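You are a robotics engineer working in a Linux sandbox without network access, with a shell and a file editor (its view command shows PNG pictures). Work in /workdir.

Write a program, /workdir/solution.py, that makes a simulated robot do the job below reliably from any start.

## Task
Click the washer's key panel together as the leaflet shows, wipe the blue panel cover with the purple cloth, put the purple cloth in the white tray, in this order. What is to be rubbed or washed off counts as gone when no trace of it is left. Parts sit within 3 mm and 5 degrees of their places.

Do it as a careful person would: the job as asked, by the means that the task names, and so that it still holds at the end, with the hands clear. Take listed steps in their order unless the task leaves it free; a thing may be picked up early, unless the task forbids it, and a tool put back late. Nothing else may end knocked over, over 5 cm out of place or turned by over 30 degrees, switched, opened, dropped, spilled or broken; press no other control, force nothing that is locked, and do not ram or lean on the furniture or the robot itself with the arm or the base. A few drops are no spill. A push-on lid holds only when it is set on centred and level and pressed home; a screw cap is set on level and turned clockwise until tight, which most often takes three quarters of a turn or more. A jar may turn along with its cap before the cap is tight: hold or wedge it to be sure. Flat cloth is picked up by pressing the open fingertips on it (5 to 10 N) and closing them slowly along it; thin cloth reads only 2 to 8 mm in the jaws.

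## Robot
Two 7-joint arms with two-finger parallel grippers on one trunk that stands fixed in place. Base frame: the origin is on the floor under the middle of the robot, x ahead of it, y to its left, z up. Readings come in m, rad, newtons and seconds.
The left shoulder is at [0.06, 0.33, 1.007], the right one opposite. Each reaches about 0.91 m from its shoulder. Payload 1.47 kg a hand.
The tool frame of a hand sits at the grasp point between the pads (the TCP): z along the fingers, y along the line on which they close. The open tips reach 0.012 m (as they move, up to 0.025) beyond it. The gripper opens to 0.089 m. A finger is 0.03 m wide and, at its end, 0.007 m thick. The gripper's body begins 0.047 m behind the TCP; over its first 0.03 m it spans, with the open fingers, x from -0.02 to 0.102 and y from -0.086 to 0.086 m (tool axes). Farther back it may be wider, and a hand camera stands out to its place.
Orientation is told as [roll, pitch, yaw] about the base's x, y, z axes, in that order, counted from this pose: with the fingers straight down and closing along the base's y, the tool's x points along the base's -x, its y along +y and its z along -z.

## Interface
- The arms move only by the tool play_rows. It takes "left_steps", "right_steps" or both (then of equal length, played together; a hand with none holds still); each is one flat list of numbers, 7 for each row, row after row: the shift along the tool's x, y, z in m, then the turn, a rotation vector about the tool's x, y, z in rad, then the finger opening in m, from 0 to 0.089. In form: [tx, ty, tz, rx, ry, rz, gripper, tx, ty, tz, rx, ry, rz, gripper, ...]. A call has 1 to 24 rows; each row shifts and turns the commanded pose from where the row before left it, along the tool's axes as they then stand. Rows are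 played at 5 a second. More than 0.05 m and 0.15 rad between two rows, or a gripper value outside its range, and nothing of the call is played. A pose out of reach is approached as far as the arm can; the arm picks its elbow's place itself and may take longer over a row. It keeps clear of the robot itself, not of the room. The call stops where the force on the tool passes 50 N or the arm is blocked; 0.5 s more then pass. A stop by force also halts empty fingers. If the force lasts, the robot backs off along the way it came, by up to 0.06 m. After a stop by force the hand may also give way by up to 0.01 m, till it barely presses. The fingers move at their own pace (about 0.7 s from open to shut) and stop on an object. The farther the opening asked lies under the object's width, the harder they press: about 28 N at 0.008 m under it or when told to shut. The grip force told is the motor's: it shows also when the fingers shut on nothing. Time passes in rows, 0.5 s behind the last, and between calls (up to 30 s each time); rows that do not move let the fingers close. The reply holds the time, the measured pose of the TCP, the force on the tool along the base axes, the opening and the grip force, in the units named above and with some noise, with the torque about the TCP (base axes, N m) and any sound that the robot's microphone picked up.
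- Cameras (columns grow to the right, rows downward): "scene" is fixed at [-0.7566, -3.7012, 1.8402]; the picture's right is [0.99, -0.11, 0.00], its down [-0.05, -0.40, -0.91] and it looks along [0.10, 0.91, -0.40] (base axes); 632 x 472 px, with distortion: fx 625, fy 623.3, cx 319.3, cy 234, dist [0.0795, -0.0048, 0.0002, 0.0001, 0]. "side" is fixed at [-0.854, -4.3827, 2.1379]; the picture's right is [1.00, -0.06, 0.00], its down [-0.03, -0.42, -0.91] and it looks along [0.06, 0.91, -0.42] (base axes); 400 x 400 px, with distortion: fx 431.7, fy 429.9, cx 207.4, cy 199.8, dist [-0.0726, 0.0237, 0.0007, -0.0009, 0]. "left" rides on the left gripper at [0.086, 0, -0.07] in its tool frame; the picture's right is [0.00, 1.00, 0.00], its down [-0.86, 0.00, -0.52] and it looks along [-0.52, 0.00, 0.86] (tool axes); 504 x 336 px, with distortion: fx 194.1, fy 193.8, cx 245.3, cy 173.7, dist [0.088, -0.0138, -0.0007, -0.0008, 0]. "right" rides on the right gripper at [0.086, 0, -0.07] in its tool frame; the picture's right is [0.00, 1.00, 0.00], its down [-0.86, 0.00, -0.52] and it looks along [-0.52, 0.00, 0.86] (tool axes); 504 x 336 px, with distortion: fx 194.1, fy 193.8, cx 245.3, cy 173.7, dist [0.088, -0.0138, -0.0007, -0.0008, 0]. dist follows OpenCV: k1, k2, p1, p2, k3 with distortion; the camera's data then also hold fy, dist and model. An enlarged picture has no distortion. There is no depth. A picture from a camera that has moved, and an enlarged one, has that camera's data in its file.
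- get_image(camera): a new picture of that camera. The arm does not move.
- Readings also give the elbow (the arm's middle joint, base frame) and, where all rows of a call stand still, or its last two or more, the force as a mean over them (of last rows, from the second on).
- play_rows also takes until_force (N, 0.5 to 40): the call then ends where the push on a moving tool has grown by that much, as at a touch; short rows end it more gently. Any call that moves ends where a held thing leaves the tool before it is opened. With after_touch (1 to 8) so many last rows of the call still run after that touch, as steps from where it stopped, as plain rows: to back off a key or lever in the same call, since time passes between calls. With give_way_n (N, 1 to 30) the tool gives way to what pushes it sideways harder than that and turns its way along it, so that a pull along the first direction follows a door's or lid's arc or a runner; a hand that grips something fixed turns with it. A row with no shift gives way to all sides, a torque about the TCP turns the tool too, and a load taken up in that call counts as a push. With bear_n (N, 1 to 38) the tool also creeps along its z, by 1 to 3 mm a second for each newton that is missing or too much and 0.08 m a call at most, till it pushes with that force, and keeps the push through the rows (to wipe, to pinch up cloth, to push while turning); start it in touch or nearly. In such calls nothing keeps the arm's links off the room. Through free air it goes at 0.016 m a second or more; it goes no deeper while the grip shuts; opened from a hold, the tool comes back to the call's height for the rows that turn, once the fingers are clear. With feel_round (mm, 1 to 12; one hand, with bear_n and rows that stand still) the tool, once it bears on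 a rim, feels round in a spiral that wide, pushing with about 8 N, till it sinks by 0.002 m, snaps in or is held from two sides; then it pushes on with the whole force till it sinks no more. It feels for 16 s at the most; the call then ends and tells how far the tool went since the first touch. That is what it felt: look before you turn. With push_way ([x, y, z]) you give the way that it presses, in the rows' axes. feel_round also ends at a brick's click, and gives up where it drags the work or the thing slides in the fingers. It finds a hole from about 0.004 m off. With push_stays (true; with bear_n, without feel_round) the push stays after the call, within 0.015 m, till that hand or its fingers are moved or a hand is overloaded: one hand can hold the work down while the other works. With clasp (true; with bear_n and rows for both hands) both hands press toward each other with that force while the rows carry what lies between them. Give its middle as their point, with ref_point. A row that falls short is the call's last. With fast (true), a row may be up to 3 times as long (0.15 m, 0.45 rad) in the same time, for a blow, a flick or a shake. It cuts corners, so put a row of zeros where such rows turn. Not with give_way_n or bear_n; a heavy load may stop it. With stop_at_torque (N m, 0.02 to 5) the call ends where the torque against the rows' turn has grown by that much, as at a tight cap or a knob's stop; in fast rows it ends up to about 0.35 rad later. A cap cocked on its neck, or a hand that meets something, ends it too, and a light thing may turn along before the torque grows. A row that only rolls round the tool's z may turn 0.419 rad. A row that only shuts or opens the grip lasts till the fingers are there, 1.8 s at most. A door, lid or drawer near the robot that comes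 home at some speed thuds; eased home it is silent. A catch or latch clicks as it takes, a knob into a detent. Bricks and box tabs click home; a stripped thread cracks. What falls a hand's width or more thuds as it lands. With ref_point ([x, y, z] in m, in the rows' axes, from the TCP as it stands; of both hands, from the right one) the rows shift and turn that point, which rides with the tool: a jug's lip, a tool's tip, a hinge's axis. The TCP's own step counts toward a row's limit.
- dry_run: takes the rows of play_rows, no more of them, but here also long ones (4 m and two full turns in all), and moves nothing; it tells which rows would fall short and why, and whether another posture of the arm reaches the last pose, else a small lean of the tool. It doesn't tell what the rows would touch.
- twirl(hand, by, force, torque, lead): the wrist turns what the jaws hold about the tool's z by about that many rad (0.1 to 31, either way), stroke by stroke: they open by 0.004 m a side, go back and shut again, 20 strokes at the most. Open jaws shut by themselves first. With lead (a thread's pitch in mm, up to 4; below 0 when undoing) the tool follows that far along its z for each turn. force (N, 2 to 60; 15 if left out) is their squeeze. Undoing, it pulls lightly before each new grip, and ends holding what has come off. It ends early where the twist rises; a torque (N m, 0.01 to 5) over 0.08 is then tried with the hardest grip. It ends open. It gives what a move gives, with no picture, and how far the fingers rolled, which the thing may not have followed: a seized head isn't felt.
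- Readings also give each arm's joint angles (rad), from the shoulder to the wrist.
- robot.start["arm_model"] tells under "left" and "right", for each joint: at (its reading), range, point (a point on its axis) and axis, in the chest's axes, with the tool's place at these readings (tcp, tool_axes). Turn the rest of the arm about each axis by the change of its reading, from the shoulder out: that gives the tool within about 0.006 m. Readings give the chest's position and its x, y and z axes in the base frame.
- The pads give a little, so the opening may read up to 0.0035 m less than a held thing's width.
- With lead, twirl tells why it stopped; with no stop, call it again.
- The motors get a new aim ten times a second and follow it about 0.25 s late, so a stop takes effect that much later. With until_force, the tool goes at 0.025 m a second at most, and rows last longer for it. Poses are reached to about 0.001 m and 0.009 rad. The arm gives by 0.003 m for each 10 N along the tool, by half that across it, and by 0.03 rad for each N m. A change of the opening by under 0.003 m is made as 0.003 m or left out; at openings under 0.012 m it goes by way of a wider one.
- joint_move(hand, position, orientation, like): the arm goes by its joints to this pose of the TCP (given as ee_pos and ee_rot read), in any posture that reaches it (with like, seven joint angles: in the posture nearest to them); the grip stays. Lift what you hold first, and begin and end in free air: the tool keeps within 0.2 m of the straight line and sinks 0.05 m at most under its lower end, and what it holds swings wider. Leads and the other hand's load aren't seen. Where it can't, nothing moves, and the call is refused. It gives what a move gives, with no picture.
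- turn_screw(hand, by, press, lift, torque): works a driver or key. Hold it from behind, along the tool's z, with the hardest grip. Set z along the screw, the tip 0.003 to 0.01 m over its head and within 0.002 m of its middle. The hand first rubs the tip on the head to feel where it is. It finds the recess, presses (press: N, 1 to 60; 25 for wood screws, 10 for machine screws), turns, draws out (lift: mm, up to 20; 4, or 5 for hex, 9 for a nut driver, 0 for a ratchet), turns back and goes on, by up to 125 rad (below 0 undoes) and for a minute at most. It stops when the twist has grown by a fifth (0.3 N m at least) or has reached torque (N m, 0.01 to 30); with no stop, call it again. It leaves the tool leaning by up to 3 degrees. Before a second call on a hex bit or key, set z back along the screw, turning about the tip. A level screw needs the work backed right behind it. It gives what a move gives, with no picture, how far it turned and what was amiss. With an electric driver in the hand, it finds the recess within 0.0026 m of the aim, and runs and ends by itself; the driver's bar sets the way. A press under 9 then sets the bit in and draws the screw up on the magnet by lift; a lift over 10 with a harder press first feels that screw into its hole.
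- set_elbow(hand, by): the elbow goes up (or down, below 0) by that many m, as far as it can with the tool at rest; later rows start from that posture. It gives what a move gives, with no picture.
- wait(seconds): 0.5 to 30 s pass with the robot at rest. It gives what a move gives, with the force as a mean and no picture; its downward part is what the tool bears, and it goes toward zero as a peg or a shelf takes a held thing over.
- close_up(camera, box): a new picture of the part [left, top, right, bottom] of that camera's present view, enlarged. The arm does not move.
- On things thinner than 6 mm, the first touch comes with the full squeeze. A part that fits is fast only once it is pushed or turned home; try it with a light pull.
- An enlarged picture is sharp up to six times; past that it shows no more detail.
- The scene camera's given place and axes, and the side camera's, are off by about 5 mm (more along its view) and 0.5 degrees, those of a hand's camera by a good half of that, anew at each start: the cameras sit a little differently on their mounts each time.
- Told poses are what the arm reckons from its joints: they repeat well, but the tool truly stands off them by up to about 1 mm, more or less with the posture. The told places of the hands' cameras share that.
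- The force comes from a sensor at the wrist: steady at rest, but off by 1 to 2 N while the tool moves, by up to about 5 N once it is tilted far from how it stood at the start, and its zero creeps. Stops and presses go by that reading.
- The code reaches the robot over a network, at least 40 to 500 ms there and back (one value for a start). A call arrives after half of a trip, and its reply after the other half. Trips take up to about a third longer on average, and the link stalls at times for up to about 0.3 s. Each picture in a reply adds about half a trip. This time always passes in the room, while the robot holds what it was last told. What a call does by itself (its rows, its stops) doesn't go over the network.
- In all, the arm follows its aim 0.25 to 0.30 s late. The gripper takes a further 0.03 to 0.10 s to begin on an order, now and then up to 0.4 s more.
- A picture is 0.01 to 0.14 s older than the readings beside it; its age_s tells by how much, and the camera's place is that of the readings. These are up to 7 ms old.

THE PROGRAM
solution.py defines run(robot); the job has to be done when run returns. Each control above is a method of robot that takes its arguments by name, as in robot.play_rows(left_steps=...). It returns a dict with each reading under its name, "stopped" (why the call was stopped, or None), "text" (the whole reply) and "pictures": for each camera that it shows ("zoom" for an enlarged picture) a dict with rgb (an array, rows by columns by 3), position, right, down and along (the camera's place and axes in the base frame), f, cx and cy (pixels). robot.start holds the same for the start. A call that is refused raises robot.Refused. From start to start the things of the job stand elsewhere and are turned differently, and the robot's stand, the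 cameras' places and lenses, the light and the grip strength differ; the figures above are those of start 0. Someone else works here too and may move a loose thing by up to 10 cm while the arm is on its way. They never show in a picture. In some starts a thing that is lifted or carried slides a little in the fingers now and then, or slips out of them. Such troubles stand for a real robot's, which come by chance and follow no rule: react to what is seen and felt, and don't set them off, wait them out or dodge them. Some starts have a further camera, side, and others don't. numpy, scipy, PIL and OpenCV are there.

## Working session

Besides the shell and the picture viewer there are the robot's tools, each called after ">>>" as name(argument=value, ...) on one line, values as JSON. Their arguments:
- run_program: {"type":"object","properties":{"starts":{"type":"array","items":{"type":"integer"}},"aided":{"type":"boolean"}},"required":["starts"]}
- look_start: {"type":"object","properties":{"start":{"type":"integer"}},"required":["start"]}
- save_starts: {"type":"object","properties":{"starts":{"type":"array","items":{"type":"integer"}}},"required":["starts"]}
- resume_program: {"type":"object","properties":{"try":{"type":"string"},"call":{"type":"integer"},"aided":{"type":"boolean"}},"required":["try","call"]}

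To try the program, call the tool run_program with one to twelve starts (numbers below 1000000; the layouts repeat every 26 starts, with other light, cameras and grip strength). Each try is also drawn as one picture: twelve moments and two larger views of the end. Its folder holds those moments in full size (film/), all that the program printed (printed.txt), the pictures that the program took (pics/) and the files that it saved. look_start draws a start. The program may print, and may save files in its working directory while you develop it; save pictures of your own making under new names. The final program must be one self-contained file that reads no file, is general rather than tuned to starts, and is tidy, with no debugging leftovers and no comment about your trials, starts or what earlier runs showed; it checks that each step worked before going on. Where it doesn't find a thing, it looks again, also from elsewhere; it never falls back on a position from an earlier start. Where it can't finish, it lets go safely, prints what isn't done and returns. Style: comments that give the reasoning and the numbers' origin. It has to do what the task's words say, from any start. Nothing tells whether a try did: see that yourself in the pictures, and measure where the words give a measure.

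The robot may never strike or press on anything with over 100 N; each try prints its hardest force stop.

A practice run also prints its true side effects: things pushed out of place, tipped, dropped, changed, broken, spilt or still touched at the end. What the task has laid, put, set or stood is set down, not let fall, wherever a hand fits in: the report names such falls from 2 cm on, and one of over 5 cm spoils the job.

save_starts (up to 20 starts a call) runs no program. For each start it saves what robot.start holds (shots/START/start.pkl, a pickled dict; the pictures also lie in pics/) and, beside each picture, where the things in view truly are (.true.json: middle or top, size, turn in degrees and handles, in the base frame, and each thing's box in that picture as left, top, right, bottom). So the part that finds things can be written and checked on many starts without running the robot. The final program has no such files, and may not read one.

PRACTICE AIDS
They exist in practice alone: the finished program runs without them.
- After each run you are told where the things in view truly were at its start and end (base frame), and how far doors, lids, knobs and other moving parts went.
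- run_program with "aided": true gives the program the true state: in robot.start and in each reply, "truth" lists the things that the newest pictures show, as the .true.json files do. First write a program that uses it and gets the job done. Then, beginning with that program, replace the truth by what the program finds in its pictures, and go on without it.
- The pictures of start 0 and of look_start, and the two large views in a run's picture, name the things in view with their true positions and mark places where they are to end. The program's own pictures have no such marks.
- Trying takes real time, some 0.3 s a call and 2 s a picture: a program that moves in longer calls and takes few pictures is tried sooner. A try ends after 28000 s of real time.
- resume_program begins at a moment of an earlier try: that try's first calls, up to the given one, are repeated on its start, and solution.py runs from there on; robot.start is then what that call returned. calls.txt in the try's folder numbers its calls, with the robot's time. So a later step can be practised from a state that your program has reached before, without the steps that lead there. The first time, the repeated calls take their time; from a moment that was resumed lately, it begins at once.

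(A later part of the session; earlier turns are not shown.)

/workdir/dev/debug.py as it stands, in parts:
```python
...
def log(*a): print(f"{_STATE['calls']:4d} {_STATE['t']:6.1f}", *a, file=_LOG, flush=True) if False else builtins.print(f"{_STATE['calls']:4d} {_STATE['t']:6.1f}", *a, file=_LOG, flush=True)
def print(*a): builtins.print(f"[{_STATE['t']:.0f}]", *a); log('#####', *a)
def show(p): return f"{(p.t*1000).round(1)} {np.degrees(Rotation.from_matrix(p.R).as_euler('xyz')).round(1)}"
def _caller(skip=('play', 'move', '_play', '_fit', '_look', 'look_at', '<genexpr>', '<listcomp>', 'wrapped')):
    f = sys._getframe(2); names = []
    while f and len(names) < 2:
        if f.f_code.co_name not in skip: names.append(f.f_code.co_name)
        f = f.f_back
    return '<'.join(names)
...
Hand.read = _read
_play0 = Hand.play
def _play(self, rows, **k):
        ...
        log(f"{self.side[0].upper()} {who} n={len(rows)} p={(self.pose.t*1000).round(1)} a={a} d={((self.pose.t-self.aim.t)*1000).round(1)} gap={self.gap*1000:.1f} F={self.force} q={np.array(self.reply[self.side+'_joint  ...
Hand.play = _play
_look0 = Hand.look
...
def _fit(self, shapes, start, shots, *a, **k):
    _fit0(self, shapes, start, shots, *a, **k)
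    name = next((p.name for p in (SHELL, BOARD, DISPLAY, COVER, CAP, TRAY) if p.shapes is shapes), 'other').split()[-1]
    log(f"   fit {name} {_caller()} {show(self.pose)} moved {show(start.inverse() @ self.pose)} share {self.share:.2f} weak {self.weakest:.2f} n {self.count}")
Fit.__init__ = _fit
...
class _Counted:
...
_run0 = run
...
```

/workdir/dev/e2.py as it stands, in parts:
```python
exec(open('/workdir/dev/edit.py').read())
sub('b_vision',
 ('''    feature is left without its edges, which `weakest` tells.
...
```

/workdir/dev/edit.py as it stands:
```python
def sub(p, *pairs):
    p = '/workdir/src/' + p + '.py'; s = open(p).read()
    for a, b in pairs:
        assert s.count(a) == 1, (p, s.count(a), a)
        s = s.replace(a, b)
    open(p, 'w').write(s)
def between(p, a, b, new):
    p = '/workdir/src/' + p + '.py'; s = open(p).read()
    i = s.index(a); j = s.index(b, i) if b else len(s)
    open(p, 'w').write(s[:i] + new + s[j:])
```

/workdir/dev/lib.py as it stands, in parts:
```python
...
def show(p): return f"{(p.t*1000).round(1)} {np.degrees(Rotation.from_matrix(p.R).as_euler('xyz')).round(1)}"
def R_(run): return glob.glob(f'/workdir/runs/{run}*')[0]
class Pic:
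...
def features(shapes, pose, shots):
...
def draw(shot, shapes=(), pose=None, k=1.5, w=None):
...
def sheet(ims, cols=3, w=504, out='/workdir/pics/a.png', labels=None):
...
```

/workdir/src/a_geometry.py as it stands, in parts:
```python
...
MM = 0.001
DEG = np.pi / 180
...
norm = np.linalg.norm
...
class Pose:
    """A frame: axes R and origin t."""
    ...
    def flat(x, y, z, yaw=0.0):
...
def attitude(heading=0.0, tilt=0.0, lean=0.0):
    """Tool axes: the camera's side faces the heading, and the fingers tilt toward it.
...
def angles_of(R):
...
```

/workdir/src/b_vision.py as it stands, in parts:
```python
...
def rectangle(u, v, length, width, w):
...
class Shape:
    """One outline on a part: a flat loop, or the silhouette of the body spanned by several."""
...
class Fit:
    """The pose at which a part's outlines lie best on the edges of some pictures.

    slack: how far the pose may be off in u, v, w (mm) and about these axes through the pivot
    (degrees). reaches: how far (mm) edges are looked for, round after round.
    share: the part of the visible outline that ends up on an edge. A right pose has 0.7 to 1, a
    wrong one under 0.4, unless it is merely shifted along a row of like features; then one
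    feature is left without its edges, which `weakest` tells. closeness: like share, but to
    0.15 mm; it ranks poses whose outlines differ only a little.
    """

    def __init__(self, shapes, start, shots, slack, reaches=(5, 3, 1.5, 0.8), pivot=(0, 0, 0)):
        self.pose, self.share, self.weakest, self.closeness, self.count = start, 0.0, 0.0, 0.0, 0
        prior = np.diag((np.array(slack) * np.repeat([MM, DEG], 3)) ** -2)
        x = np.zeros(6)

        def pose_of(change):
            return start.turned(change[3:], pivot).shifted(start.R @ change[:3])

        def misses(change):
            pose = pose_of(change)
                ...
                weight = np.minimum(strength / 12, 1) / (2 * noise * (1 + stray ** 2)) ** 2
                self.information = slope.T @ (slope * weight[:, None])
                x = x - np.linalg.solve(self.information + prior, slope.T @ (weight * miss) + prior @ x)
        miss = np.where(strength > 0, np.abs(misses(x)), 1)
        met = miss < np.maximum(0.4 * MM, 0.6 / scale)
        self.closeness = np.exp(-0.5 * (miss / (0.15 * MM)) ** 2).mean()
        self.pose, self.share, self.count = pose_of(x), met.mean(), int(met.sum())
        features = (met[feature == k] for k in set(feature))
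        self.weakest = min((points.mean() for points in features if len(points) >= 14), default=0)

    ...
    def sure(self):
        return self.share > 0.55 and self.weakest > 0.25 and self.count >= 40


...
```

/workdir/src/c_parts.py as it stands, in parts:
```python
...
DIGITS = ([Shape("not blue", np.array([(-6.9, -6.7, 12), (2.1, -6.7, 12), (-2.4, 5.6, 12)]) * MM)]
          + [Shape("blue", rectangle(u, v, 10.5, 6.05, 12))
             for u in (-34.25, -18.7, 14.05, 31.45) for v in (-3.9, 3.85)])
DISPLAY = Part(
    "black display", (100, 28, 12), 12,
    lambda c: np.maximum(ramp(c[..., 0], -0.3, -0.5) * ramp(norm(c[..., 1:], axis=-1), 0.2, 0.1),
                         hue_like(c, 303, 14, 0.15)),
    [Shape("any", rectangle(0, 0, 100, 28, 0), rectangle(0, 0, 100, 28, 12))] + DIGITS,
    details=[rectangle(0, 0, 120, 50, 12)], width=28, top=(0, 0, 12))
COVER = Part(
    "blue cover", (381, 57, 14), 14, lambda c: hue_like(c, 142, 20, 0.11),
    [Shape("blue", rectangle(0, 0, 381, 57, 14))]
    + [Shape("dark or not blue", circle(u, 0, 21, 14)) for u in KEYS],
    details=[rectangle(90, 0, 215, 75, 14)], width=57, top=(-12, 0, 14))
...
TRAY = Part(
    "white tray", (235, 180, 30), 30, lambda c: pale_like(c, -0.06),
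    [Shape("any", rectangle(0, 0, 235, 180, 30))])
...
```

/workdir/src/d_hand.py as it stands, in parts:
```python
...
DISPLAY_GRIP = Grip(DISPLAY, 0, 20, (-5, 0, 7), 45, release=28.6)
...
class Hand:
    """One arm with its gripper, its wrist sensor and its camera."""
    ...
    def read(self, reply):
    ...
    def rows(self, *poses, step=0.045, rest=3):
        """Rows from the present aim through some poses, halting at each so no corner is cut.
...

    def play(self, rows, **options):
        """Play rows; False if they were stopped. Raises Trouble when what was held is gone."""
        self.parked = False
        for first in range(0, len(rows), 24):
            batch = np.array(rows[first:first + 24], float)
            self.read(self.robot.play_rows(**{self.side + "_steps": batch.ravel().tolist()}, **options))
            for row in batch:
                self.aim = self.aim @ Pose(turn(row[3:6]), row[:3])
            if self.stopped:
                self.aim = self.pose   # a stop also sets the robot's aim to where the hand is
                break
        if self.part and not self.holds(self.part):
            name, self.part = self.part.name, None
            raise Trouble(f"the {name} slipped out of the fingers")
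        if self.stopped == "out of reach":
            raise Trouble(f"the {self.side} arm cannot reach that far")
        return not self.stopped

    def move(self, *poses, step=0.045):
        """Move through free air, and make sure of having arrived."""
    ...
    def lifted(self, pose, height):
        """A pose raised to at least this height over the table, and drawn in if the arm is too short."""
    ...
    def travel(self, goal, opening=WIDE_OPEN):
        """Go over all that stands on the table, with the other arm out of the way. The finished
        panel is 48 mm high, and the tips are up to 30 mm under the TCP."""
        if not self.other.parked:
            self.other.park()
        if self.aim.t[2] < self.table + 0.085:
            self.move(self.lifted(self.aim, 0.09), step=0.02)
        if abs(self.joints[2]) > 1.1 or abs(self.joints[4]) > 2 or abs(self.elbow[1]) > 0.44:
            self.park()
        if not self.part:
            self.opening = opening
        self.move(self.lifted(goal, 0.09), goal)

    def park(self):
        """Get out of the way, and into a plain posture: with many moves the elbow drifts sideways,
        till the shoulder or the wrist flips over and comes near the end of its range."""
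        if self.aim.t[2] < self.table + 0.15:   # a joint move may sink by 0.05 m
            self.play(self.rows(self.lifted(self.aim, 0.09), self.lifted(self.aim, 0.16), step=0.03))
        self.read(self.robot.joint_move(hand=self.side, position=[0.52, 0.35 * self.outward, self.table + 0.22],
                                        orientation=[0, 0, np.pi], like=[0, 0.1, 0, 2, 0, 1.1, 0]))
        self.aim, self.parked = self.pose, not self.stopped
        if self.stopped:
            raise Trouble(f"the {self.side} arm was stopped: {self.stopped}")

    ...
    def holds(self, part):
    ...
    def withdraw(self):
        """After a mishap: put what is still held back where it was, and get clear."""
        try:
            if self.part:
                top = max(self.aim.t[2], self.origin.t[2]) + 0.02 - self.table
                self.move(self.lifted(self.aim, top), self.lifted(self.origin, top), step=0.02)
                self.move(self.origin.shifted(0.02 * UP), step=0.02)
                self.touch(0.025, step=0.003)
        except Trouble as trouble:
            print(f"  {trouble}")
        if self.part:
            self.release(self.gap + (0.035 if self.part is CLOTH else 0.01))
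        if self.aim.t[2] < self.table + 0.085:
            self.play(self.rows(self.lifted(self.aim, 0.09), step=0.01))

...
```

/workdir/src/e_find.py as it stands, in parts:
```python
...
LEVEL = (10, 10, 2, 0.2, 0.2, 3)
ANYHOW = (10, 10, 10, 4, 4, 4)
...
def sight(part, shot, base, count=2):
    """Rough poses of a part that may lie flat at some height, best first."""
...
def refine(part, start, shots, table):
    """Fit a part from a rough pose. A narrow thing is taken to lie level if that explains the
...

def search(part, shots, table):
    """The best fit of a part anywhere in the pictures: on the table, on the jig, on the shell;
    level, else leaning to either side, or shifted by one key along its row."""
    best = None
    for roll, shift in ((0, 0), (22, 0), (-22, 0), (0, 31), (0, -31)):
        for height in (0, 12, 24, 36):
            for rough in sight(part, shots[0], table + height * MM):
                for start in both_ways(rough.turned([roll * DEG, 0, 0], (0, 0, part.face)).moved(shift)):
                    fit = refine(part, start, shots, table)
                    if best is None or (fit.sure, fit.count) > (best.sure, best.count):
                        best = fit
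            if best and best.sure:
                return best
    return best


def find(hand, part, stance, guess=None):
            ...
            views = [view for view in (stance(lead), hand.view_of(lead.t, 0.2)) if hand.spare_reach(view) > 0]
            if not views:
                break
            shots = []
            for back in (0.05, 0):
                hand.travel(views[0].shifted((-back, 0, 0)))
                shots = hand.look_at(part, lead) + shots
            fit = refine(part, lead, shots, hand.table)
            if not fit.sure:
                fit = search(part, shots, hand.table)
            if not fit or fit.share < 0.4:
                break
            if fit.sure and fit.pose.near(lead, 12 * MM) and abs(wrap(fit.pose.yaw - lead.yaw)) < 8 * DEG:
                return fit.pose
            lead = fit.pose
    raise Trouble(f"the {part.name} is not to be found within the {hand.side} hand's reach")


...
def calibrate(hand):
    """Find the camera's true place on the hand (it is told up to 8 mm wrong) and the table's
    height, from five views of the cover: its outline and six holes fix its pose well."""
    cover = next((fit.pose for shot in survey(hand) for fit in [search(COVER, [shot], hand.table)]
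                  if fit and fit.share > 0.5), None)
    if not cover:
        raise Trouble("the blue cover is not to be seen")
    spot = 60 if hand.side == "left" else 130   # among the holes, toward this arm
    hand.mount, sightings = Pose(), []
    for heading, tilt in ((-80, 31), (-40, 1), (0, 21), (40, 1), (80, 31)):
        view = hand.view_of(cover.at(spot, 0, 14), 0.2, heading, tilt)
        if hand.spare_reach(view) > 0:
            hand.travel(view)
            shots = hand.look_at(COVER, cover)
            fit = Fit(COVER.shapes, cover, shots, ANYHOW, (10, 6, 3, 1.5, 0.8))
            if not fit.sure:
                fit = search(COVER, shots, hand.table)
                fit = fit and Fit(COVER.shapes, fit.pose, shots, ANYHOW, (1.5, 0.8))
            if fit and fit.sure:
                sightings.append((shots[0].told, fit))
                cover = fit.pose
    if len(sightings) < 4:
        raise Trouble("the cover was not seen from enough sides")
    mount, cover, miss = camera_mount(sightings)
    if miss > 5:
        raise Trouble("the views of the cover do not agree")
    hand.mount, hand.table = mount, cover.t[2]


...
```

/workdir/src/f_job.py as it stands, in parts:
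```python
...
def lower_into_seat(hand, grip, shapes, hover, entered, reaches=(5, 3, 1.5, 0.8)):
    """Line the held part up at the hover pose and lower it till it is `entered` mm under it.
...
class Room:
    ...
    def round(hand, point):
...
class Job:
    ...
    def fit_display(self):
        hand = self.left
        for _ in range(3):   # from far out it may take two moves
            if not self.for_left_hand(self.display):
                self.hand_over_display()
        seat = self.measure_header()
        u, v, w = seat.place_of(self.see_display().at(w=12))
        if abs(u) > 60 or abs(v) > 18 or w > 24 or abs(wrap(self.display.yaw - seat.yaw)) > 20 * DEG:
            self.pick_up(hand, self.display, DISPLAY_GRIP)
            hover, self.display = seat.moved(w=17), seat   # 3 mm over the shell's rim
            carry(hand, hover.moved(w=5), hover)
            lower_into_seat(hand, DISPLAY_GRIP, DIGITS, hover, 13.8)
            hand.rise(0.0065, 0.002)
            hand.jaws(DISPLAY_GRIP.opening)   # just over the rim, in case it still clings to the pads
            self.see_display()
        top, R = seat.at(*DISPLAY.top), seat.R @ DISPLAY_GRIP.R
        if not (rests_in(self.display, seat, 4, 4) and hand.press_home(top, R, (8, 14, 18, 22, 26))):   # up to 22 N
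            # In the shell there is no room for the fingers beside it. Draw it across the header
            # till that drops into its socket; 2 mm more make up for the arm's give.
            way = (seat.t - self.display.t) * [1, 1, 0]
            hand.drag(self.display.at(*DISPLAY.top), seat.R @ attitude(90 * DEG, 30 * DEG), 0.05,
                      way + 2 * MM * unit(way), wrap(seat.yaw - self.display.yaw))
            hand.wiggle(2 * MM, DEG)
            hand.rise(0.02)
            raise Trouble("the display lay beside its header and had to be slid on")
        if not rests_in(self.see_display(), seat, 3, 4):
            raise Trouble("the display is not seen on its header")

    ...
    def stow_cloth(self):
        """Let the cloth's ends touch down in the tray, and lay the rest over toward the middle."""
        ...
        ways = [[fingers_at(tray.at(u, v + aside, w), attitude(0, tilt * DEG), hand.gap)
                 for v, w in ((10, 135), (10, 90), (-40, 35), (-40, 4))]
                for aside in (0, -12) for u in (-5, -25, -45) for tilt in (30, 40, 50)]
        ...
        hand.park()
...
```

View /workdir/pics/a.png

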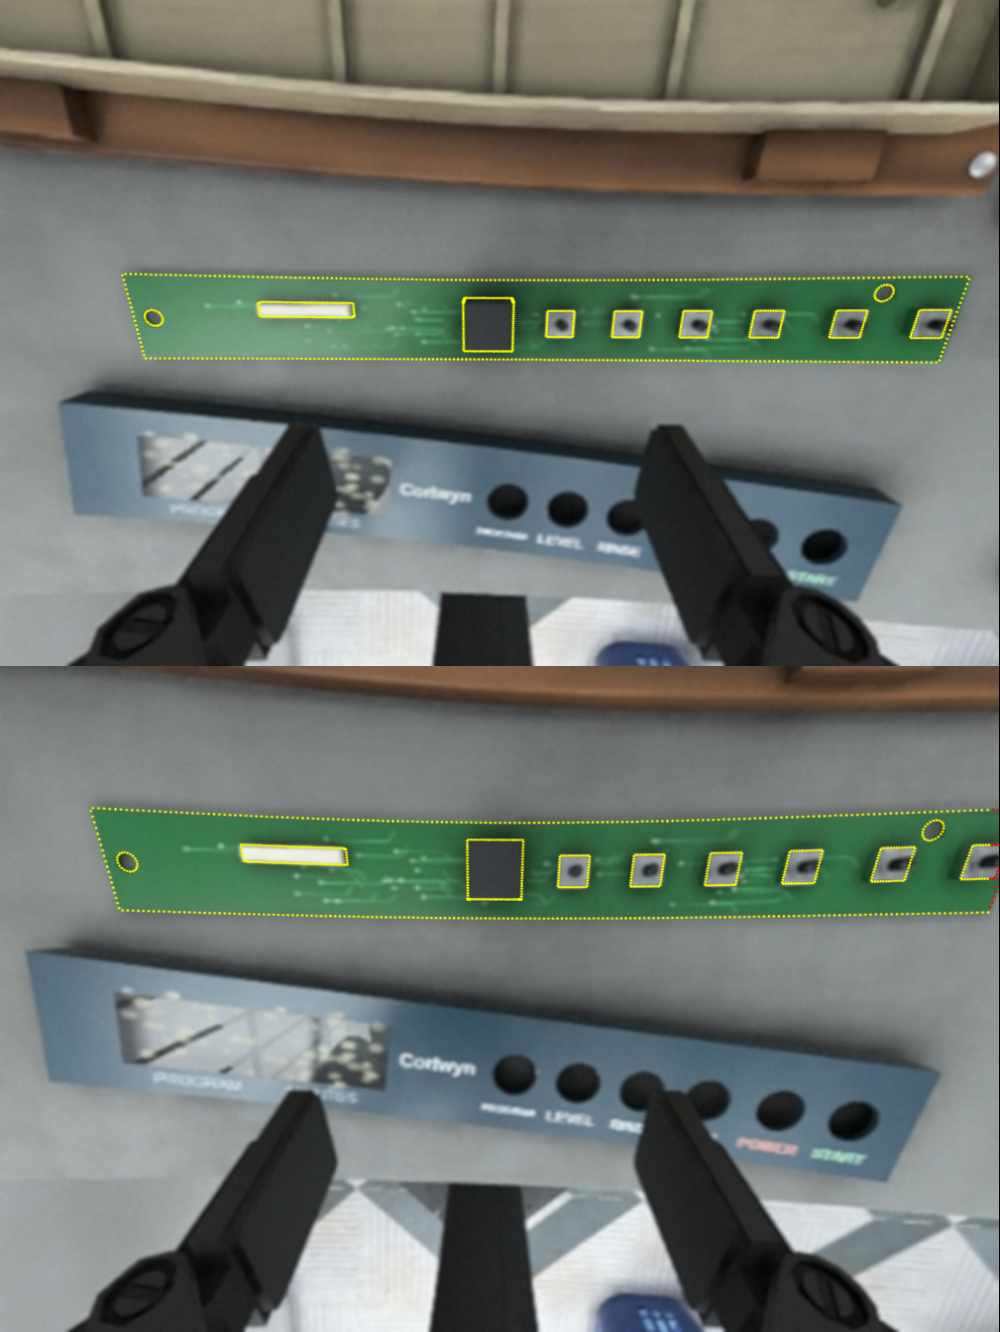

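```bash
cd /workdir && grep -h "fit tray refine<find\|fit tray stow" runs/034*/log.txt runs/030*/log.txt | sed 's/  */ /g' | cut -c1-170; cat > dev/t21.py <<'E'
exec(open('/workdir/dev/lib.py').read())
A, B = Pic('034_start52', 77), Pic('034_start52', 78); shots = B.shots + A.shots
pose = Pose.flat(0.860, 0.385, 0.740, 0)
f = Fit(TRAY.shapes, pose, shots, LEVEL, (3,1.5,.8)); print(show(f.pose), f.share, f.weakest, features(TRAY.shapes, f.pose, shots))
shots += Pic('034_start52', 76).shots + Pic('034_start52', 79).shots
sheet([draw(s, TRAY.shapes, f.pose, 2) for s in shots], 2, 800)
E
python dev/t21.py
```

```text
 429 747.6 fit tray refine<find [860.9 385.8 739.7] [0. 0.3 0.1] moved [0.7 2.8 0.9] [0. 0.3 0.1] share 0.81 weak 0.78 n 547
 429 747.6 fit tray refine<find [860.9 385.9 739.6] [-0. 0.2 0.1] moved [-0.2 0. -0.7] [-0. 0.2 -0. ] share 0.81 weak 0.78 n 546
 435 761.8 fit tray stow_cloth<insist [860.7 385.7 739.5] [-0.1 0.1 -0.1] moved [-0.1 -0.1 -0.2] [-0.1 0.1 -0.1] share 0.88 weak 0.84 n 330
 448 691.0 fit tray refine<find [858.7 386. 739.7] [ -0.1 -0.2 -179.9] moved [-1.3 -2.7 -4. ] [-0.1 -0.2 0. ] share 0.77 weak 0.74 n 537
 448 691.0 fit tray refine<find [858.6 386.1 739.6] [ -0. -0.1 -179.9] moved [ 0.1 -0.1 -0.5] [-0. -0.1 -0. ] share 0.77 weak 0.74 n 536
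 454 705.0 fit tray stow_cloth<insist [859. 385.8 739.3] [0.1 0. 0.1] moved [ 0.4 -0.2 -0.3] [0.1 0. 0. ] share 0.86 weak 0.82 n 330
 423 684.2 fit tray refine<find [859.7 369.2 743. ] [1.6 2.6 1.4] moved [9.7 1.8 3.2] [1.6 2.6 1.3] share 0.60 weak 0.50 n 423
 423 684.2 fit tray refine<find [859.8 369.8 739.4] [-0. 0.2 0.2] moved [-1.2 1.4 -0.4] [-0. 0.2 -1.2] share 0.42 weak 0.14 n 299
 429 699.1 fit tray stow_cloth<insist [859.7 374.7 739.4] [ 0. -0.2 0.1] moved [ 0.2 5.5 -3.7] [ 0. -0.2 -1.3] share 0.79 weak 0.76 n 297
 421 689.0 fit tray refine<find [862.1 385.5 739. ] [ 0.1 0.1 179.9] moved [ 4.2 -1.3 12.8] [ 0.1 0.1 -0.1] share 0.77 weak 0.73 n 502
 421 689.0 fit tray refine<find [862.1 385.5 739. ] [ 0. 0. 179.9] moved [-0.1 0.1 -0.7] [0. 0. 0.] share 0.76 weak 0.73 n 499
 425 692.8 fit tray refine<find [862. 385.3 739.2] [ 0.1 -0. 179.9] moved [0.1 0.2 0.3] [ 0.1 -0. -0. ] share 0.77 weak 0.75 n 515
 425 692.8 fit tray refine<find [862.1 385.3 739.2] [ 0.1 -0. 179.9] moved [-0. 0.1 -0.4] [ 0.1 -0. 0. ] share 0.78 weak 0.74 n 517
 431 706.8 fit tray stow_cloth<insist [861.8 385.3 739.3] [-0.2 -0.1 -0.1] moved [-0.3 -0. 0.1] [-0.2 -0.1 0. ] share 0.87 weak 0.86 n 321
 520 968.2 fit tray refine<find [861.3 385.8 739.7] [ -0.2 -0.2 -179.9] moved [-1.8 -2.3 -3.4] [-0.2 -0.2 0.1] share 0.74 weak 0.71 n 512
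 520 968.2 fit tray refine<find [861.3 385.9 739.6] [ -0.1 -0.1 -180. ] moved [ 0.2 -0.2 -0.3] [-0.1 -0.1 -0.1] share 0.74 weak 0.71 n 511
 526 983.3 fit tray stow_cloth<insist [861.8 385.9 739.7] [-0.1 0.1 0. ] moved [0.5 0. 0.1] [-0.1 0.1 -0. ] share 0.85 weak 0.82 n 323
 475 771.8 fit tray refine<find [862. 383.9 739.2] [ 0.5 0.5 179.8] moved [ 3.4 -0.2 -0.7] [ 0.5 0.5 -0.3] share 0.79 weak 0.74 n 521
 475 771.8 fit tray refine<find [862.2 383.7 739.2] [ 0.1 0.2 -180. ] moved [-0.5 0.4 -0.6] [0.1 0.2 0.2] share 0.81 weak 0.74 n 535
 481 785.7 fit tray stow_cloth<insist [862.4 383.6 739.3] [-0.1 -0.1 0. ] moved [ 0.2 -0.2 0.1] [-0.1 -0.1 0. ] share 0.87 weak 0.86 n 332
 405 632.1 fit tray refine<find [864.7 369.2 739.3] [4.3 4.5 2.5] moved [12.1 3.3 -0.8] [4.3 4.5 2.5] share 0.68 weak 0.53 n 226
 405 632.1 fit tray refine<find [867. 367.2 739.6] [-0. -0. 2.8] moved [-0.2 0.1 -0.6] [-0. -0. 0.2] share 0.38 weak 0.26 n 124
 407 633.7 fit tray refine<find [864. 370.4 738.3] [2.4 3.1 1.3] moved [-0.5 1.1 -1.2] [-1.8 -1.5 -1.1] share 0.62 weak 0.50 n 195
 407 633.7 fit tray refine<find [866.1 368. 741. ] [-0. -0. 1.6] moved [ 0.3 -1.2 0.8] [-0. -0. 0.3] share 0.50 weak 0.46 n 157
 413 647.6 fit tray stow_cloth<insist [861.6 371.6 740.1] [-0.1 0. -0.2] moved [-2.5 1.2 1.8] [-0.1 0. -1.6] share 0.68 weak 0.48 n 244
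 423 652.9 fit tray refine<find [857.9 385. 738. ] [ 0.1 0.1 -0.1] moved [ 1. 2.1 -2.3] [ 0.1 0.1 -0. ] share 0.81 weak 0.69 n 258
 423 652.9 fit tray refine<find [857.8 385. 738.1] [-0. 0. -0.1] moved [-0.1 0.1 -1.5] [-0. 0. -0.] share 0.81 weak 0.71 n 258
 429 666.3 fit tray stow_cloth<insist [857.8 384.5 738.5] [ 0.1 0. -0.2] moved [-0. -0.6 0.4] [ 0.1 0. -0.1] share 0.89 weak 0.87 n 336
 403 592.6 fit tray refine<find [859.1 382.8 740. ] [ 2. 1.2 179.1] moved [ 1.1 -1.6 11.9] [ 2. 1.2 -0.8] share 0.80 weak 0.44 n 243
 403 592.6 fit tray refine<find [860.3 382.5 738.9] [ 0.1 -0.1 180. ] moved [-1.9 1.3 -0.3] [ 0.1 -0.1 0.8] share 0.73 weak 0.38 n 221
 405 594.1 fit tray refine<find [860.7 382.8 738.7] [ 0.1 -0. 179.9] moved [-1.6 -0. -1.3] [-1.9 -1.1 0.8] share 0.76 weak 0.65 n 232
 405 594.1 fit tray refine<find [860.7 382.8 738.7] [ 0. -0. 179.9] moved [-0. 0.1 -0.6] [ 0. -0. 0.] share 0.76 weak 0.65 n 232
 411 607.3 fit tray stow_cloth<insist [860.1 382.6 739. ] [-0.1 0.1 -0.1] moved [-0.6 -0.2 0.3] [-0.1 0.1 -0. ] share 0.86 weak 0.83 n 309
 390 622.4 fit tray refine<find [860.5 381. 740.6] [ -0.3 -0.7 -179.9] moved [-2.5 -1.8 -2.1] [-0.3 -0.7 0.2] share 0.76 weak 0.60 n 239
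 390 622.4 fit tray refine<find [860.1 381.1 740.7] [ 0.1 -0.2 179.8] moved [ 0.8 -0.3 1. ] [ 0.1 -0.2 -0.3] share 0.75 weak 0.50 n 235
 396 636.7 fit tray stow_cloth<insist [860. 381.7 739.9] [-0.1 -0. -0.3] moved [-0.2 0.6 -0.8] [-0.1 -0. -0. ] share 0.87 weak 0.82 n 314
 432 830.3 fit tray refine<find [855.4 385.6 741.5] [-4.1 -2.8 -1.6] moved [-1. 3.1 2.9] [-4.1 -2.8 -1.7] share 0.76 weak 0.40 n 231
 432 830.3 fit tray refine<find [854.9 387.8 738.9] [ 0. 0. -1.8] moved [ 0.9 0.1 -0.7] [ 0. 0. -0.2] share 0.42 weak 0.09 n 130
 438 845.8 fit tray stow_cloth<insist [858.4 385.1 738.8] [-0.1 0.1 0.1] moved [ 3. -0.4 -2.6] [-0.1 0.1 1.7] share 0.88 weak 0.84 n 340
[859.8 383.9 739.6] [-0.1  0.3  0.2] 0.7873183619550859 0.7531914893617021 {-1: (107, 0.81, -0.03), 0: (470, 0.76, -0.0), 1: (180, 0.86, -0.0)}
```

View /workdir/pics/a.png

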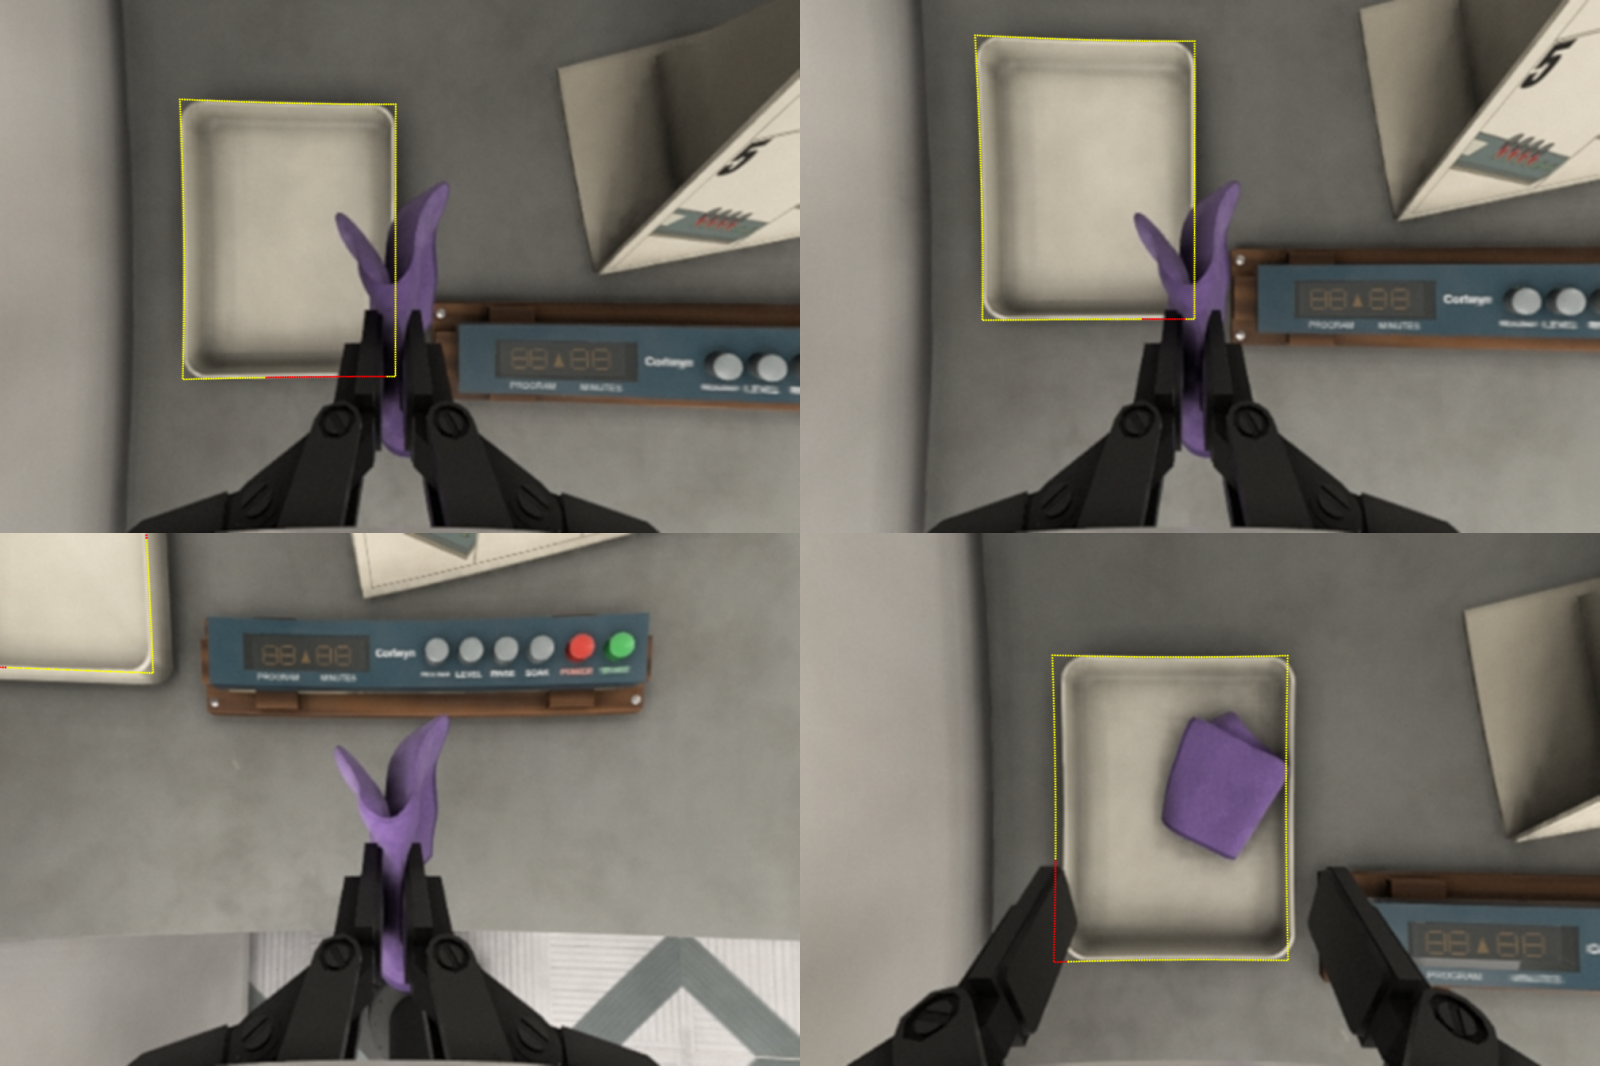

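```bash
cd /workdir && cat > dev/t22.py <<'E'
exec(open('/workdir/dev/lib.py').read())
import re
r=18
def rounded(a, b, r, w):
    return np.vstack([np.column_stack([sx*(a/2-r)+r*np.cos(t), sy*(b/2-r)+r*np.sin(t), w+0*t]) for (sx,sy),t0 in zip(((1,1),(-1,1),(-1,-1),(1,-1)), range(4)) for t in [np.linspace(t0*np.pi/2,(t0+1)*np.pi/2,5)]])*MM
models = {'any': [Shape('any', rectangle(0,0,235,180,30))], 'light': [Shape('light', rectangle(0,0,235,180,30))]}
for run in sorted(glob.glob('/workdir/runs/03[04]_*')):
    run = run.split('/')[-1]
    L = open(R_(run)+'/log.txt').read()
    pics = [int(n) for n in re.findall(r'PIC (\d+) left find<stow_cloth', L)][:2]
    if not pics: continue
    P = [Pic(run, n) for n in pics]; shots = sum((p.shots for p in P), [])
    print(run)
    for k, sh in models.items():
        TRAY.shapes = sh; out = []
        for d in ((0,0,0),(10,-12,0),(-10,12,0),(12,12,12),(-12,-12,12), (0,-16,0)):
            f = refine(TRAY, Pose.flat(*np.array([860,385,740])*MM + np.array(d)*MM, 1.5*DEG), shots, 0.74)
            out.append(f'{norm(f.pose.t-(0.86,0.385,0.74))*1000:4.1f}/{f.share:.2f}{"*" if f.sure else " "}')
        print('   ', k.ljust(7), *out)
E
python dev/t22.py
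```

```text
030_start45
    any      2.4/0.74* 11.6/0.43  14.9/0.34  19.3/0.29   7.8/0.72* 14.8/0.65*
    light    2.5/0.69* 18.2/0.50  21.1/0.24  18.1/0.23  14.8/0.57  22.6/0.49 
030_start47
    any      2.9/0.81* 17.0/0.52   8.3/0.51  19.4/0.20  18.0/0.71  14.8/0.64 
    light    2.9/0.77* 22.7/0.37  17.2/0.37  25.8/0.21  29.8/0.57* 16.6/0.61*
030_start48
    any      2.7/0.76* 17.1/0.40  12.3/0.36  20.8/0.17  15.3/0.60* 16.1/0.61*
    light    2.7/0.72* 19.0/0.43  24.6/0.61* 20.0/0.11  15.3/0.57* 26.6/0.52 
030_start49
    any      4.0/0.77* 14.7/0.46  16.4/0.38  20.6/0.33  14.3/0.57  14.4/0.65*
    light    4.0/0.73* 18.5/0.47  20.3/0.33  25.7/0.17   4.0/0.73* 27.5/0.59*
030_start51
    any      4.8/0.76* 17.8/0.40  17.5/0.48  23.1/0.21  11.4/0.65* 17.3/0.57*
    light    2.1/0.70* 23.5/0.33  13.4/0.36  22.4/0.12  35.3/0.57* 20.7/0.58*
034_start46
    any      1.3/0.81* 11.5/0.54   8.6/0.52  20.9/0.32  18.4/0.61* 13.5/0.50 
    light    1.3/0.76* 18.6/0.42  25.4/0.30  24.1/0.25  17.2/0.52  15.9/0.55 
034_start50
    any      1.8/0.78* 16.2/0.44  12.3/0.48  20.6/0.32  14.7/0.62* 15.5/0.40 
    light    1.8/0.73* 20.9/0.31  35.2/0.19  25.6/0.23  16.0/0.50  18.3/0.58*
034_start52
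    any      1.2/0.79*  9.4/0.53  14.1/0.43  30.6/0.45  11.6/0.62* 13.1/0.69*
    light    1.2/0.72* 24.2/0.45  25.1/0.24  22.8/0.26   1.2/0.72* 21.8/0.49 
034_start53
    any      2.4/0.76*  9.8/0.58*  9.8/0.44  16.5/0.26  10.9/0.64* 15.4/0.50 
    light    2.4/0.73* 13.7/0.42  18.6/0.59  15.1/0.18  26.0/0.46  18.4/0.47 
034_start54
    any      1.6/0.75* 11.4/0.62*  9.5/0.41  16.6/0.26  23.3/0.56  16.3/0.45 
    light    1.6/0.73* 20.7/0.40  22.5/0.63* 30.4/0.12  22.1/0.51  19.6/0.55 
034_start55
    any      2.7/0.80* 13.3/0.61* 22.3/0.40  18.8/0.35  13.7/0.69* 13.0/0.64*
    light    2.6/0.75* 17.4/0.44  18.1/0.27  20.4/0.27  21.6/0.48  18.1/0.51 
```

```bash
cd /workdir && cat > dev/t22.py <<'E'
exec(open('/workdir/dev/lib.py').read())
import re
models = {'any': [Shape('any', rectangle(0,0,235,180,30))], 'light': [Shape('light', rectangle(0,0,235,180,30))]}
for run in sorted(glob.glob('/workdir/runs/03[04]_*')):
    run = run.split('/')[-1]
    L = open(R_(run)+'/log.txt').read()
    pics = [int(n) for n in re.findall(r'PIC (\d+) left find<stow_cloth', L)][:2]
    if not pics: continue
    P = [Pic(run, n) for n in pics]; shots = sum((p.shots for p in P), [])
    print(run, [(p.t*1000).round() for s in shots for p in sight(TRAY, s, 0.74)])
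    for k, sh in models.items():
        out = []
        for d in ((0,0,0),(10,-12,0),(-10,12,0),(12,12,0),(-20,-12,0), (0,-22,0), (20,20,0)):
            f = Fit(sh, Pose.flat(*np.array([860,385,740])*MM + np.array(d)*MM, 2.5*DEG), shots, (20,20,1,.2,.2,5), (24, 16, 8, 4, 1.5, 0.8))
            out.append(f'{norm(f.pose.t-(0.86,0.385,0.74))*1000:4.1f}/{f.share:.2f}{"*" if f.sure else " "}')
        print('   ', k.ljust(7), *out)
E
python dev/t22.py
```

```text
030_start45 [array([862., 384., 740.]), array([976., 128., 740.]), array([862., 384., 740.]), array([978., 126., 740.])]
    any      2.4/0.74*  2.4/0.74*  2.4/0.74*  2.4/0.74*  2.4/0.74*  2.4/0.74* 10.9/0.35 
    light    2.5/0.69*  2.5/0.69*  2.5/0.69*  2.5/0.69*  2.5/0.69*  2.5/0.69*  5.6/0.22 
030_start47 [array([858., 386., 740.])]
    any      2.9/0.81*  2.9/0.81*  2.9/0.81*  2.9/0.81*  2.9/0.81*  2.9/0.81*  7.5/0.37 
    light    2.9/0.77*  2.9/0.77*  2.9/0.77*  2.9/0.77*  2.9/0.77*  2.9/0.77*  5.3/0.15 
030_start48 [array([860., 384., 740.]), array([964.,  92., 740.]), array([862., 384., 740.]), array([964.,  90., 740.])]
    any      2.7/0.75*  2.7/0.75*  5.3/0.73*  2.7/0.75*  2.7/0.76*  2.7/0.75* 36.8/0.38 
    light    2.7/0.72*  2.7/0.72*  2.7/0.72*  2.7/0.72*  2.7/0.72*  2.7/0.72* 37.6/0.38 
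030_start49 [array([862., 384., 740.]), array([974.,  68., 740.])]
    any      3.9/0.77*  3.9/0.77*  3.9/0.77*  3.9/0.77*  3.9/0.77*  3.9/0.77* 37.3/0.57*
    light    3.9/0.73*  3.9/0.73*  3.9/0.73*  3.9/0.73*  3.9/0.73*  3.9/0.73* 37.5/0.56*
030_start51 [array([858., 386., 740.]), array([938.,  54., 740.])]
    any      2.1/0.73*  2.1/0.73*  2.1/0.73*  2.1/0.73*  2.1/0.73*  2.1/0.72* 21.1/0.16 
    light    2.1/0.70*  2.1/0.70*  2.1/0.70*  2.1/0.70*  2.1/0.70* 21.3/0.57* 14.7/0.12 
034_start46 [array([862., 388., 740.]), array([862., 388., 740.]), array([964.,  42., 740.])]
    any      1.3/0.81*  1.3/0.81*  1.3/0.81*  1.3/0.81*  1.3/0.81*  1.3/0.81*  1.3/0.81*
    light    1.3/0.76*  1.3/0.76*  1.3/0.76*  1.3/0.76*  1.3/0.76*  7.7/0.12   1.3/0.76*
034_start50 [array([858., 388., 740.]), array([948., 114., 740.]), array([860., 388., 740.]), array([968.,  68., 740.])]
    any      1.8/0.78*  1.8/0.78*  1.8/0.78*  1.8/0.78*  1.8/0.78*  1.8/0.78*  1.8/0.78*
    light    1.8/0.73*  1.8/0.73*  1.8/0.73*  1.8/0.73*  1.8/0.73* 23.1/0.56*  1.8/0.73*
034_start52 [array([860., 386., 740.]), array([860., 386., 740.])]
    any      1.2/0.79*  1.2/0.79*  1.2/0.79*  1.2/0.79*  1.2/0.79*  1.2/0.79*  1.2/0.79*
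    light    1.2/0.72*  1.2/0.72*  1.2/0.72*  1.2/0.72*  1.2/0.72*  1.2/0.72*  1.2/0.72*
034_start53 [array([862., 386., 740.]), array([862., 386., 740.])]
    any      2.4/0.76*  2.4/0.76*  2.4/0.76*  2.4/0.76*  2.4/0.76*  2.4/0.76*  2.4/0.76*
    light    2.4/0.73*  2.4/0.73*  2.4/0.73*  2.4/0.73*  2.4/0.73*  6.2/0.16   2.4/0.73*
034_start54 [array([862., 388., 740.]), array([862., 388., 740.]), array([1016.,   84.,  740.])]
    any      1.6/0.75*  1.6/0.75*  1.6/0.75*  1.6/0.75*  1.6/0.75*  1.6/0.75*  1.6/0.75*
    light    1.6/0.73*  1.6/0.73*  1.6/0.73*  1.6/0.73*  1.6/0.73* 10.2/0.14   1.6/0.73*
034_start55 [array([862., 384., 740.]), array([862., 384., 740.])]
    any      2.7/0.80*  2.7/0.80*  2.7/0.80*  2.7/0.80*  2.7/0.80*  2.7/0.80* 15.5/0.32 
    light    2.6/0.75*  2.6/0.75*  2.6/0.75*  2.6/0.75*  2.6/0.75*  2.6/0.74* 13.2/0.16 
```

```bash
cd /workdir && python - <<'E'
exec(open('dev/edit.py').read())
sub('b_vision',
 ("""wrong one under 0.4, unless it is merely shifted along a row of like features; then one
    feature is left without its edges, which `weakest` tells. closeness: like share, but to
    0.15 mm; it ranks poses whose outlines differ only a little.""",
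  """wrong one under 0.4, unless it is merely shifted along a row of like features; then an end
    and a feature of the row find no edges, and count as `lost` (one alone may just be hidden).
    closeness: like share, but to 0.15 mm; it ranks poses whose outlines differ only a little."""),
 ("self.pose, self.share, self.weakest, self.closeness, self.count = start, 0.0, 0.0, 0.0, 0", "self.pose, self.share, self.closeness, self.count, self.lost = start, 0.0, 0.0, 0, 0"),
 ("self.weakest = min((points.mean() for points in features if len(points) >= 14), default=0)", "self.lost = sum(len(points) >= 14 and points.mean() < 0.3 for points in features)"),
 ("return self.share > 0.55 and self.weakest > 0.25 and self.count >= 40", "return self.share > 0.55 and self.lost < 2 and self.count >= 40"))
sub('e_find',
 ("def search(part, shots, table):", "def search(part, shots, table, best=None):"),
 ("    best = None\n    for roll, shift", "    for roll, shift"),
 ("""            if not fit.sure:
                fit = search(part, shots, hand.table)
            if not fit or fit.share < 0.4:""", """            if not fit.sure or fit.share < 0.72:
                fit = search(part, shots, hand.table, fit)
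            if fit.share < 0.4:"""),
 ("""                fit = search(COVER, shots, hand.table)
                fit = fit and Fit(COVER.shapes, fit.pose, shots, ANYHOW, (1.5, 0.8))
            if fit and fit.sure:""", """                fit = Fit(COVER.shapes, search(COVER, shots, hand.table, fit).pose, shots, ANYHOW, (1.5, 0.8))
            if fit.sure:"""))
sub('d_hand',
 ('''    def play(self, rows, **options):
        """Play rows; False if they were stopped. Raises Trouble when what was held is gone."""
        self.parked = False
''', '''    def send(self, rows, **options):
        self.parked = False
'''),
 ('''                break
        if self.part and not self.holds(self.part):''', '''                break

    def play(self, rows, **options):
        """Play rows; False if they were stopped. Raises Trouble when what was held is gone."""
        self.send(rows, **options)
        if self.part and not self.holds(self.part):'''),
 ("            self.play(self.rows(self.lifted(self.aim, 0.09), self.lifted(self.aim, 0.16), step=0.03))", "            self.send(self.rows(self.lifted(self.aim, 0.09), self.lifted(self.aim, 0.16), step=0.03))"),
 ("            self.play(self.rows(self.lifted(self.aim, 0.09), step=0.01))", "            self.send(self.rows(self.lifted(self.aim, 0.09), step=0.01))"),
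 ("""        if not self.part:
            self.opening = opening
        self.move(self.lifted(goal, 0.09), goal)
""", """        if not self.part:
            self.opening = opening
        # Turning far while tilted far would take the fingers through the forearm's line.
        (first, tilt, _), (last, next_tilt, _) = angles_of(self.aim.R), angles_of(goal.R)
        detour = []
        if abs(last - first) > 45 * DEG and max(tilt, next_tilt) > 40 * DEG:
            heading, place = (first, self.aim.t) if tilt > next_tilt else (last, goal.t)
            detour = [self.lifted(Pose(attitude(heading, 15 * DEG), place), 0.09)]
        self.move(*detour, self.lifted(goal, 0.09), goal)
"""))
sub('f_job',
 ("lower_into_seat(hand, DISPLAY_GRIP, DIGITS, hover, 13.8)", "lower_into_seat(hand, DISPLAY_GRIP, DIGITS, hover, 12.8)   # 11 on the header, 14 to 15 over it"),
 ("((10, 135), (10, 90), (-40, 35), (-40, 4))", "((28, 135), (28, 90), (-22, 35), (-22, 4))"))
s=open('dev/debug.py').read()
s=s.replace("weak {self.weakest:.2f}", "lost {self.lost}")
s=s.replace("""_play0 = Hand.play""", "_play0 = Hand.send").replace("Hand.play = _play", "Hand.send = _play").replace("skip=('play', ", "skip=('play', 'send', ")
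open('dev/debug.py','w').write(s)
E
grep -n "weakest" src/*.py; grep -h "fit \(cover\|board\|shell\) refine<search" runs/034*/log.txt | awk '{s=$(NF-4); w=$(NF-2); if (s>0.55 && w<=0.25) print $4, s, w}' | sort | uniq -c | sort -k2,2 -k3,3n | awk '{print $2,$3,$4}' | tr '\n' ';' | cut -c1-1500
```

```text
board 0.56 0.00;board 0.57 0.00;board 0.61 0.00;board 0.62 0.00;board 0.69 0.00;board 0.70 0.00;board 0.89 0.14;board 0.89 0.19;board 0.89 0.10;cover 0.57 0.00;cover 0.58 0.00;cover 0.59 0.00;cover 0.60 0.00;cover 0.61 0.00;cover 0.65 0.00;cover 0.66 0.00;cover 0.67 0.00;cover 0.69 0.00;cover 0.71 0.14;cover 0.71 0.00;cover 0.72 0.00;cover 0.73 0.05;cover 0.74 0.00;cover 0.74 0.11;cover 0.74 0.18;cover 0.76 0.18;cover 0.77 0.07;cover 0.77 0.13;cover 0.78 0.13;cover 0.79 0.04;shell 0.56 0.00;shell 0.57 0.00;shell 0.61 0.00;shell 0.62 0.00;shell 0.64 0.00;shell 0.65 0.00;shell 0.66 0.00;shell 0.67 0.00;shell 0.68 0.00;shell 0.69 0.00;shell 0.70 0.00;shell 0.71 0.00;shell 0.72 0.09;shell 0.72 0.00;shell 0.73 0.00;shell 0.74 0.00;shell 0.75 0.00;shell 0.76 0.00;shell 0.77 0.00;shell 0.77 0.06;shell 0.78 0.08;shell 0.79 0.00;shell 0.80 0.00;shell 0.81 0.24;shell 0.82 0.00;shell 0.83 0.00;shell 0.83 0.05;shell 0.83 0.09;shell 0.86 0.00;shell 0.89 0.05;shell 0.90 0.05;shell 0.90 0.06;shell 0.90 0.17;shell 0.90 0.00;shell 0.91 0.00;shell 0.91 0.04;shell 0.92 0.04;shell 0.92 0.09;shell 0.95 0.00;shell 0.96 0.00;shell 0.96 0.06;
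```

```bash
cd /workdir && python - <<'E'
exec(open('dev/edit.py').read())
sub('e_find',
 ("            if best and best.sure:\n                return best", "            if best and best.sure and not best.lost:\n                return best"),
 ("            if not fit.sure or fit.share < 0.72:", "            if fit.lost or fit.share < 0.72:"),
 ("            if not fit.sure:\n                fit = Fit(COVER.shapes, search(", "            if fit.lost or not fit.sure:\n                fit = Fit(COVER.shapes, search("))
E
cat > dev/stress.py <<'E'

# ---- staged drops (development only): open the fingers at a random row of a carrying move
import random as _random
_PLAN = {}
_send1 = Hand.send
def _send(self, rows, **k):
    key = self.part and (self.part.name.split()[-1] + ('R' if self.part is DISPLAY and self.side == 'right' else ''))
    if key and not k:
        _STATE.setdefault('rows', {}).setdefault(key, 0)
        moving = [i for i, r in enumerate(rows) if norm(r[:3]) > 1e-4]
        for i in moving:
            _STATE['rows'][key] += 1
            if _STATE['rows'][key] in _PLAN.get(key, ()):
                _send1(self, rows[:i + 1])
                _send1(self, [[0, 0, 0, 0, 0, 0, min(self.gap + (0.03 if key == 'cloth' else 0.007), 0.089)]] * 4)
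                print('STAGED DROP', key, _STATE['rows'][key], show(self.pose))
                _send1(self, [[0, 0, 0, 0, 0, 0, 0]] * 4)
                self.stopped = 'the held thing left the tool'
                return
    _send1(self, rows, **k)
Hand.send = _send
_insist1 = Job.insist
def _insist2(self, step, *a):
    r = _insist1(self, step, *a)
    log('ROWS', _STATE.get('rows')); return r
Job.insist = _insist2
def run(robot):
    rng = _random.Random(str(robot.start['left_ee_pos']))
    _PLAN.update(PLAN(rng)); print('plan', _PLAN); _STATE['limit'] = LIMIT
    try: _run0(_Counted(robot))
    except _Enough: print('CUT OFF by the development wrapper')
E
awk '{ if ($4 ~ /^(carry|nudge|rise|insert_cap|wipe|travel|stow)/) print $3, $4, $5 }' runs/034_start53/log.txt | grep -v "travel<\(find\|survey\|calib\|measure\|caps\|feel\|round\)" | head -60 | tr '\n' ';'
```

```text
L carry<fit_board n=15;R travel<hand_over_display n=4;R travel<hand_over_display n=12;R carry<hand_over_display n=29;L carry<fit_display n=17;L nudge<lower_into_seat n=6;L rise<fit_display n=7;L rise<press_home n=4;L carry<fit_cover n=19;L nudge<lower_into_seat n=6;L nudge<lower_into_seat n=6;L nudge<lower_into_seat n=6;L rise<press_home n=4;R carry<insert_cap n=29;R insert_cap<fit_cap n=5;R rise<insert_cap n=7;R rise<press_home n=4;R carry<insert_cap n=22;R insert_cap<fit_cap n=5;R rise<insert_cap n=7;R rise<press_home n=4;R carry<insert_cap n=19;R insert_cap<fit_cap n=5;R rise<insert_cap n=7;R rise<press_home n=4;R carry<insert_cap n=25;R insert_cap<fit_cap n=5;R rise<insert_cap n=7;R rise<press_home n=4;R carry<insert_cap n=20;R insert_cap<fit_cap n=5;R rise<insert_cap n=7;R rise<press_home n=4;R carry<insert_cap n=24;R insert_cap<fit_cap n=5;R rise<insert_cap n=7;R rise<press_home n=4;L travel<take_cloth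 n=20;L rise<pinch n=7;L rise<pinch n=9;L wipe<insist n=22;L wipe<insist n=2;L wipe<insist n=24;L wipe<insist n=24;L wipe<insist n=24;L wipe<insist n=24;L wipe<insist n=24;L wipe<insist n=24;L rise<wipe n=8;L travel<smudges n=7;L travel<smudges n=6;L travel<smudges n=7;L stow_cloth<insist n=20;L rise<stow_cloth n=9;
```

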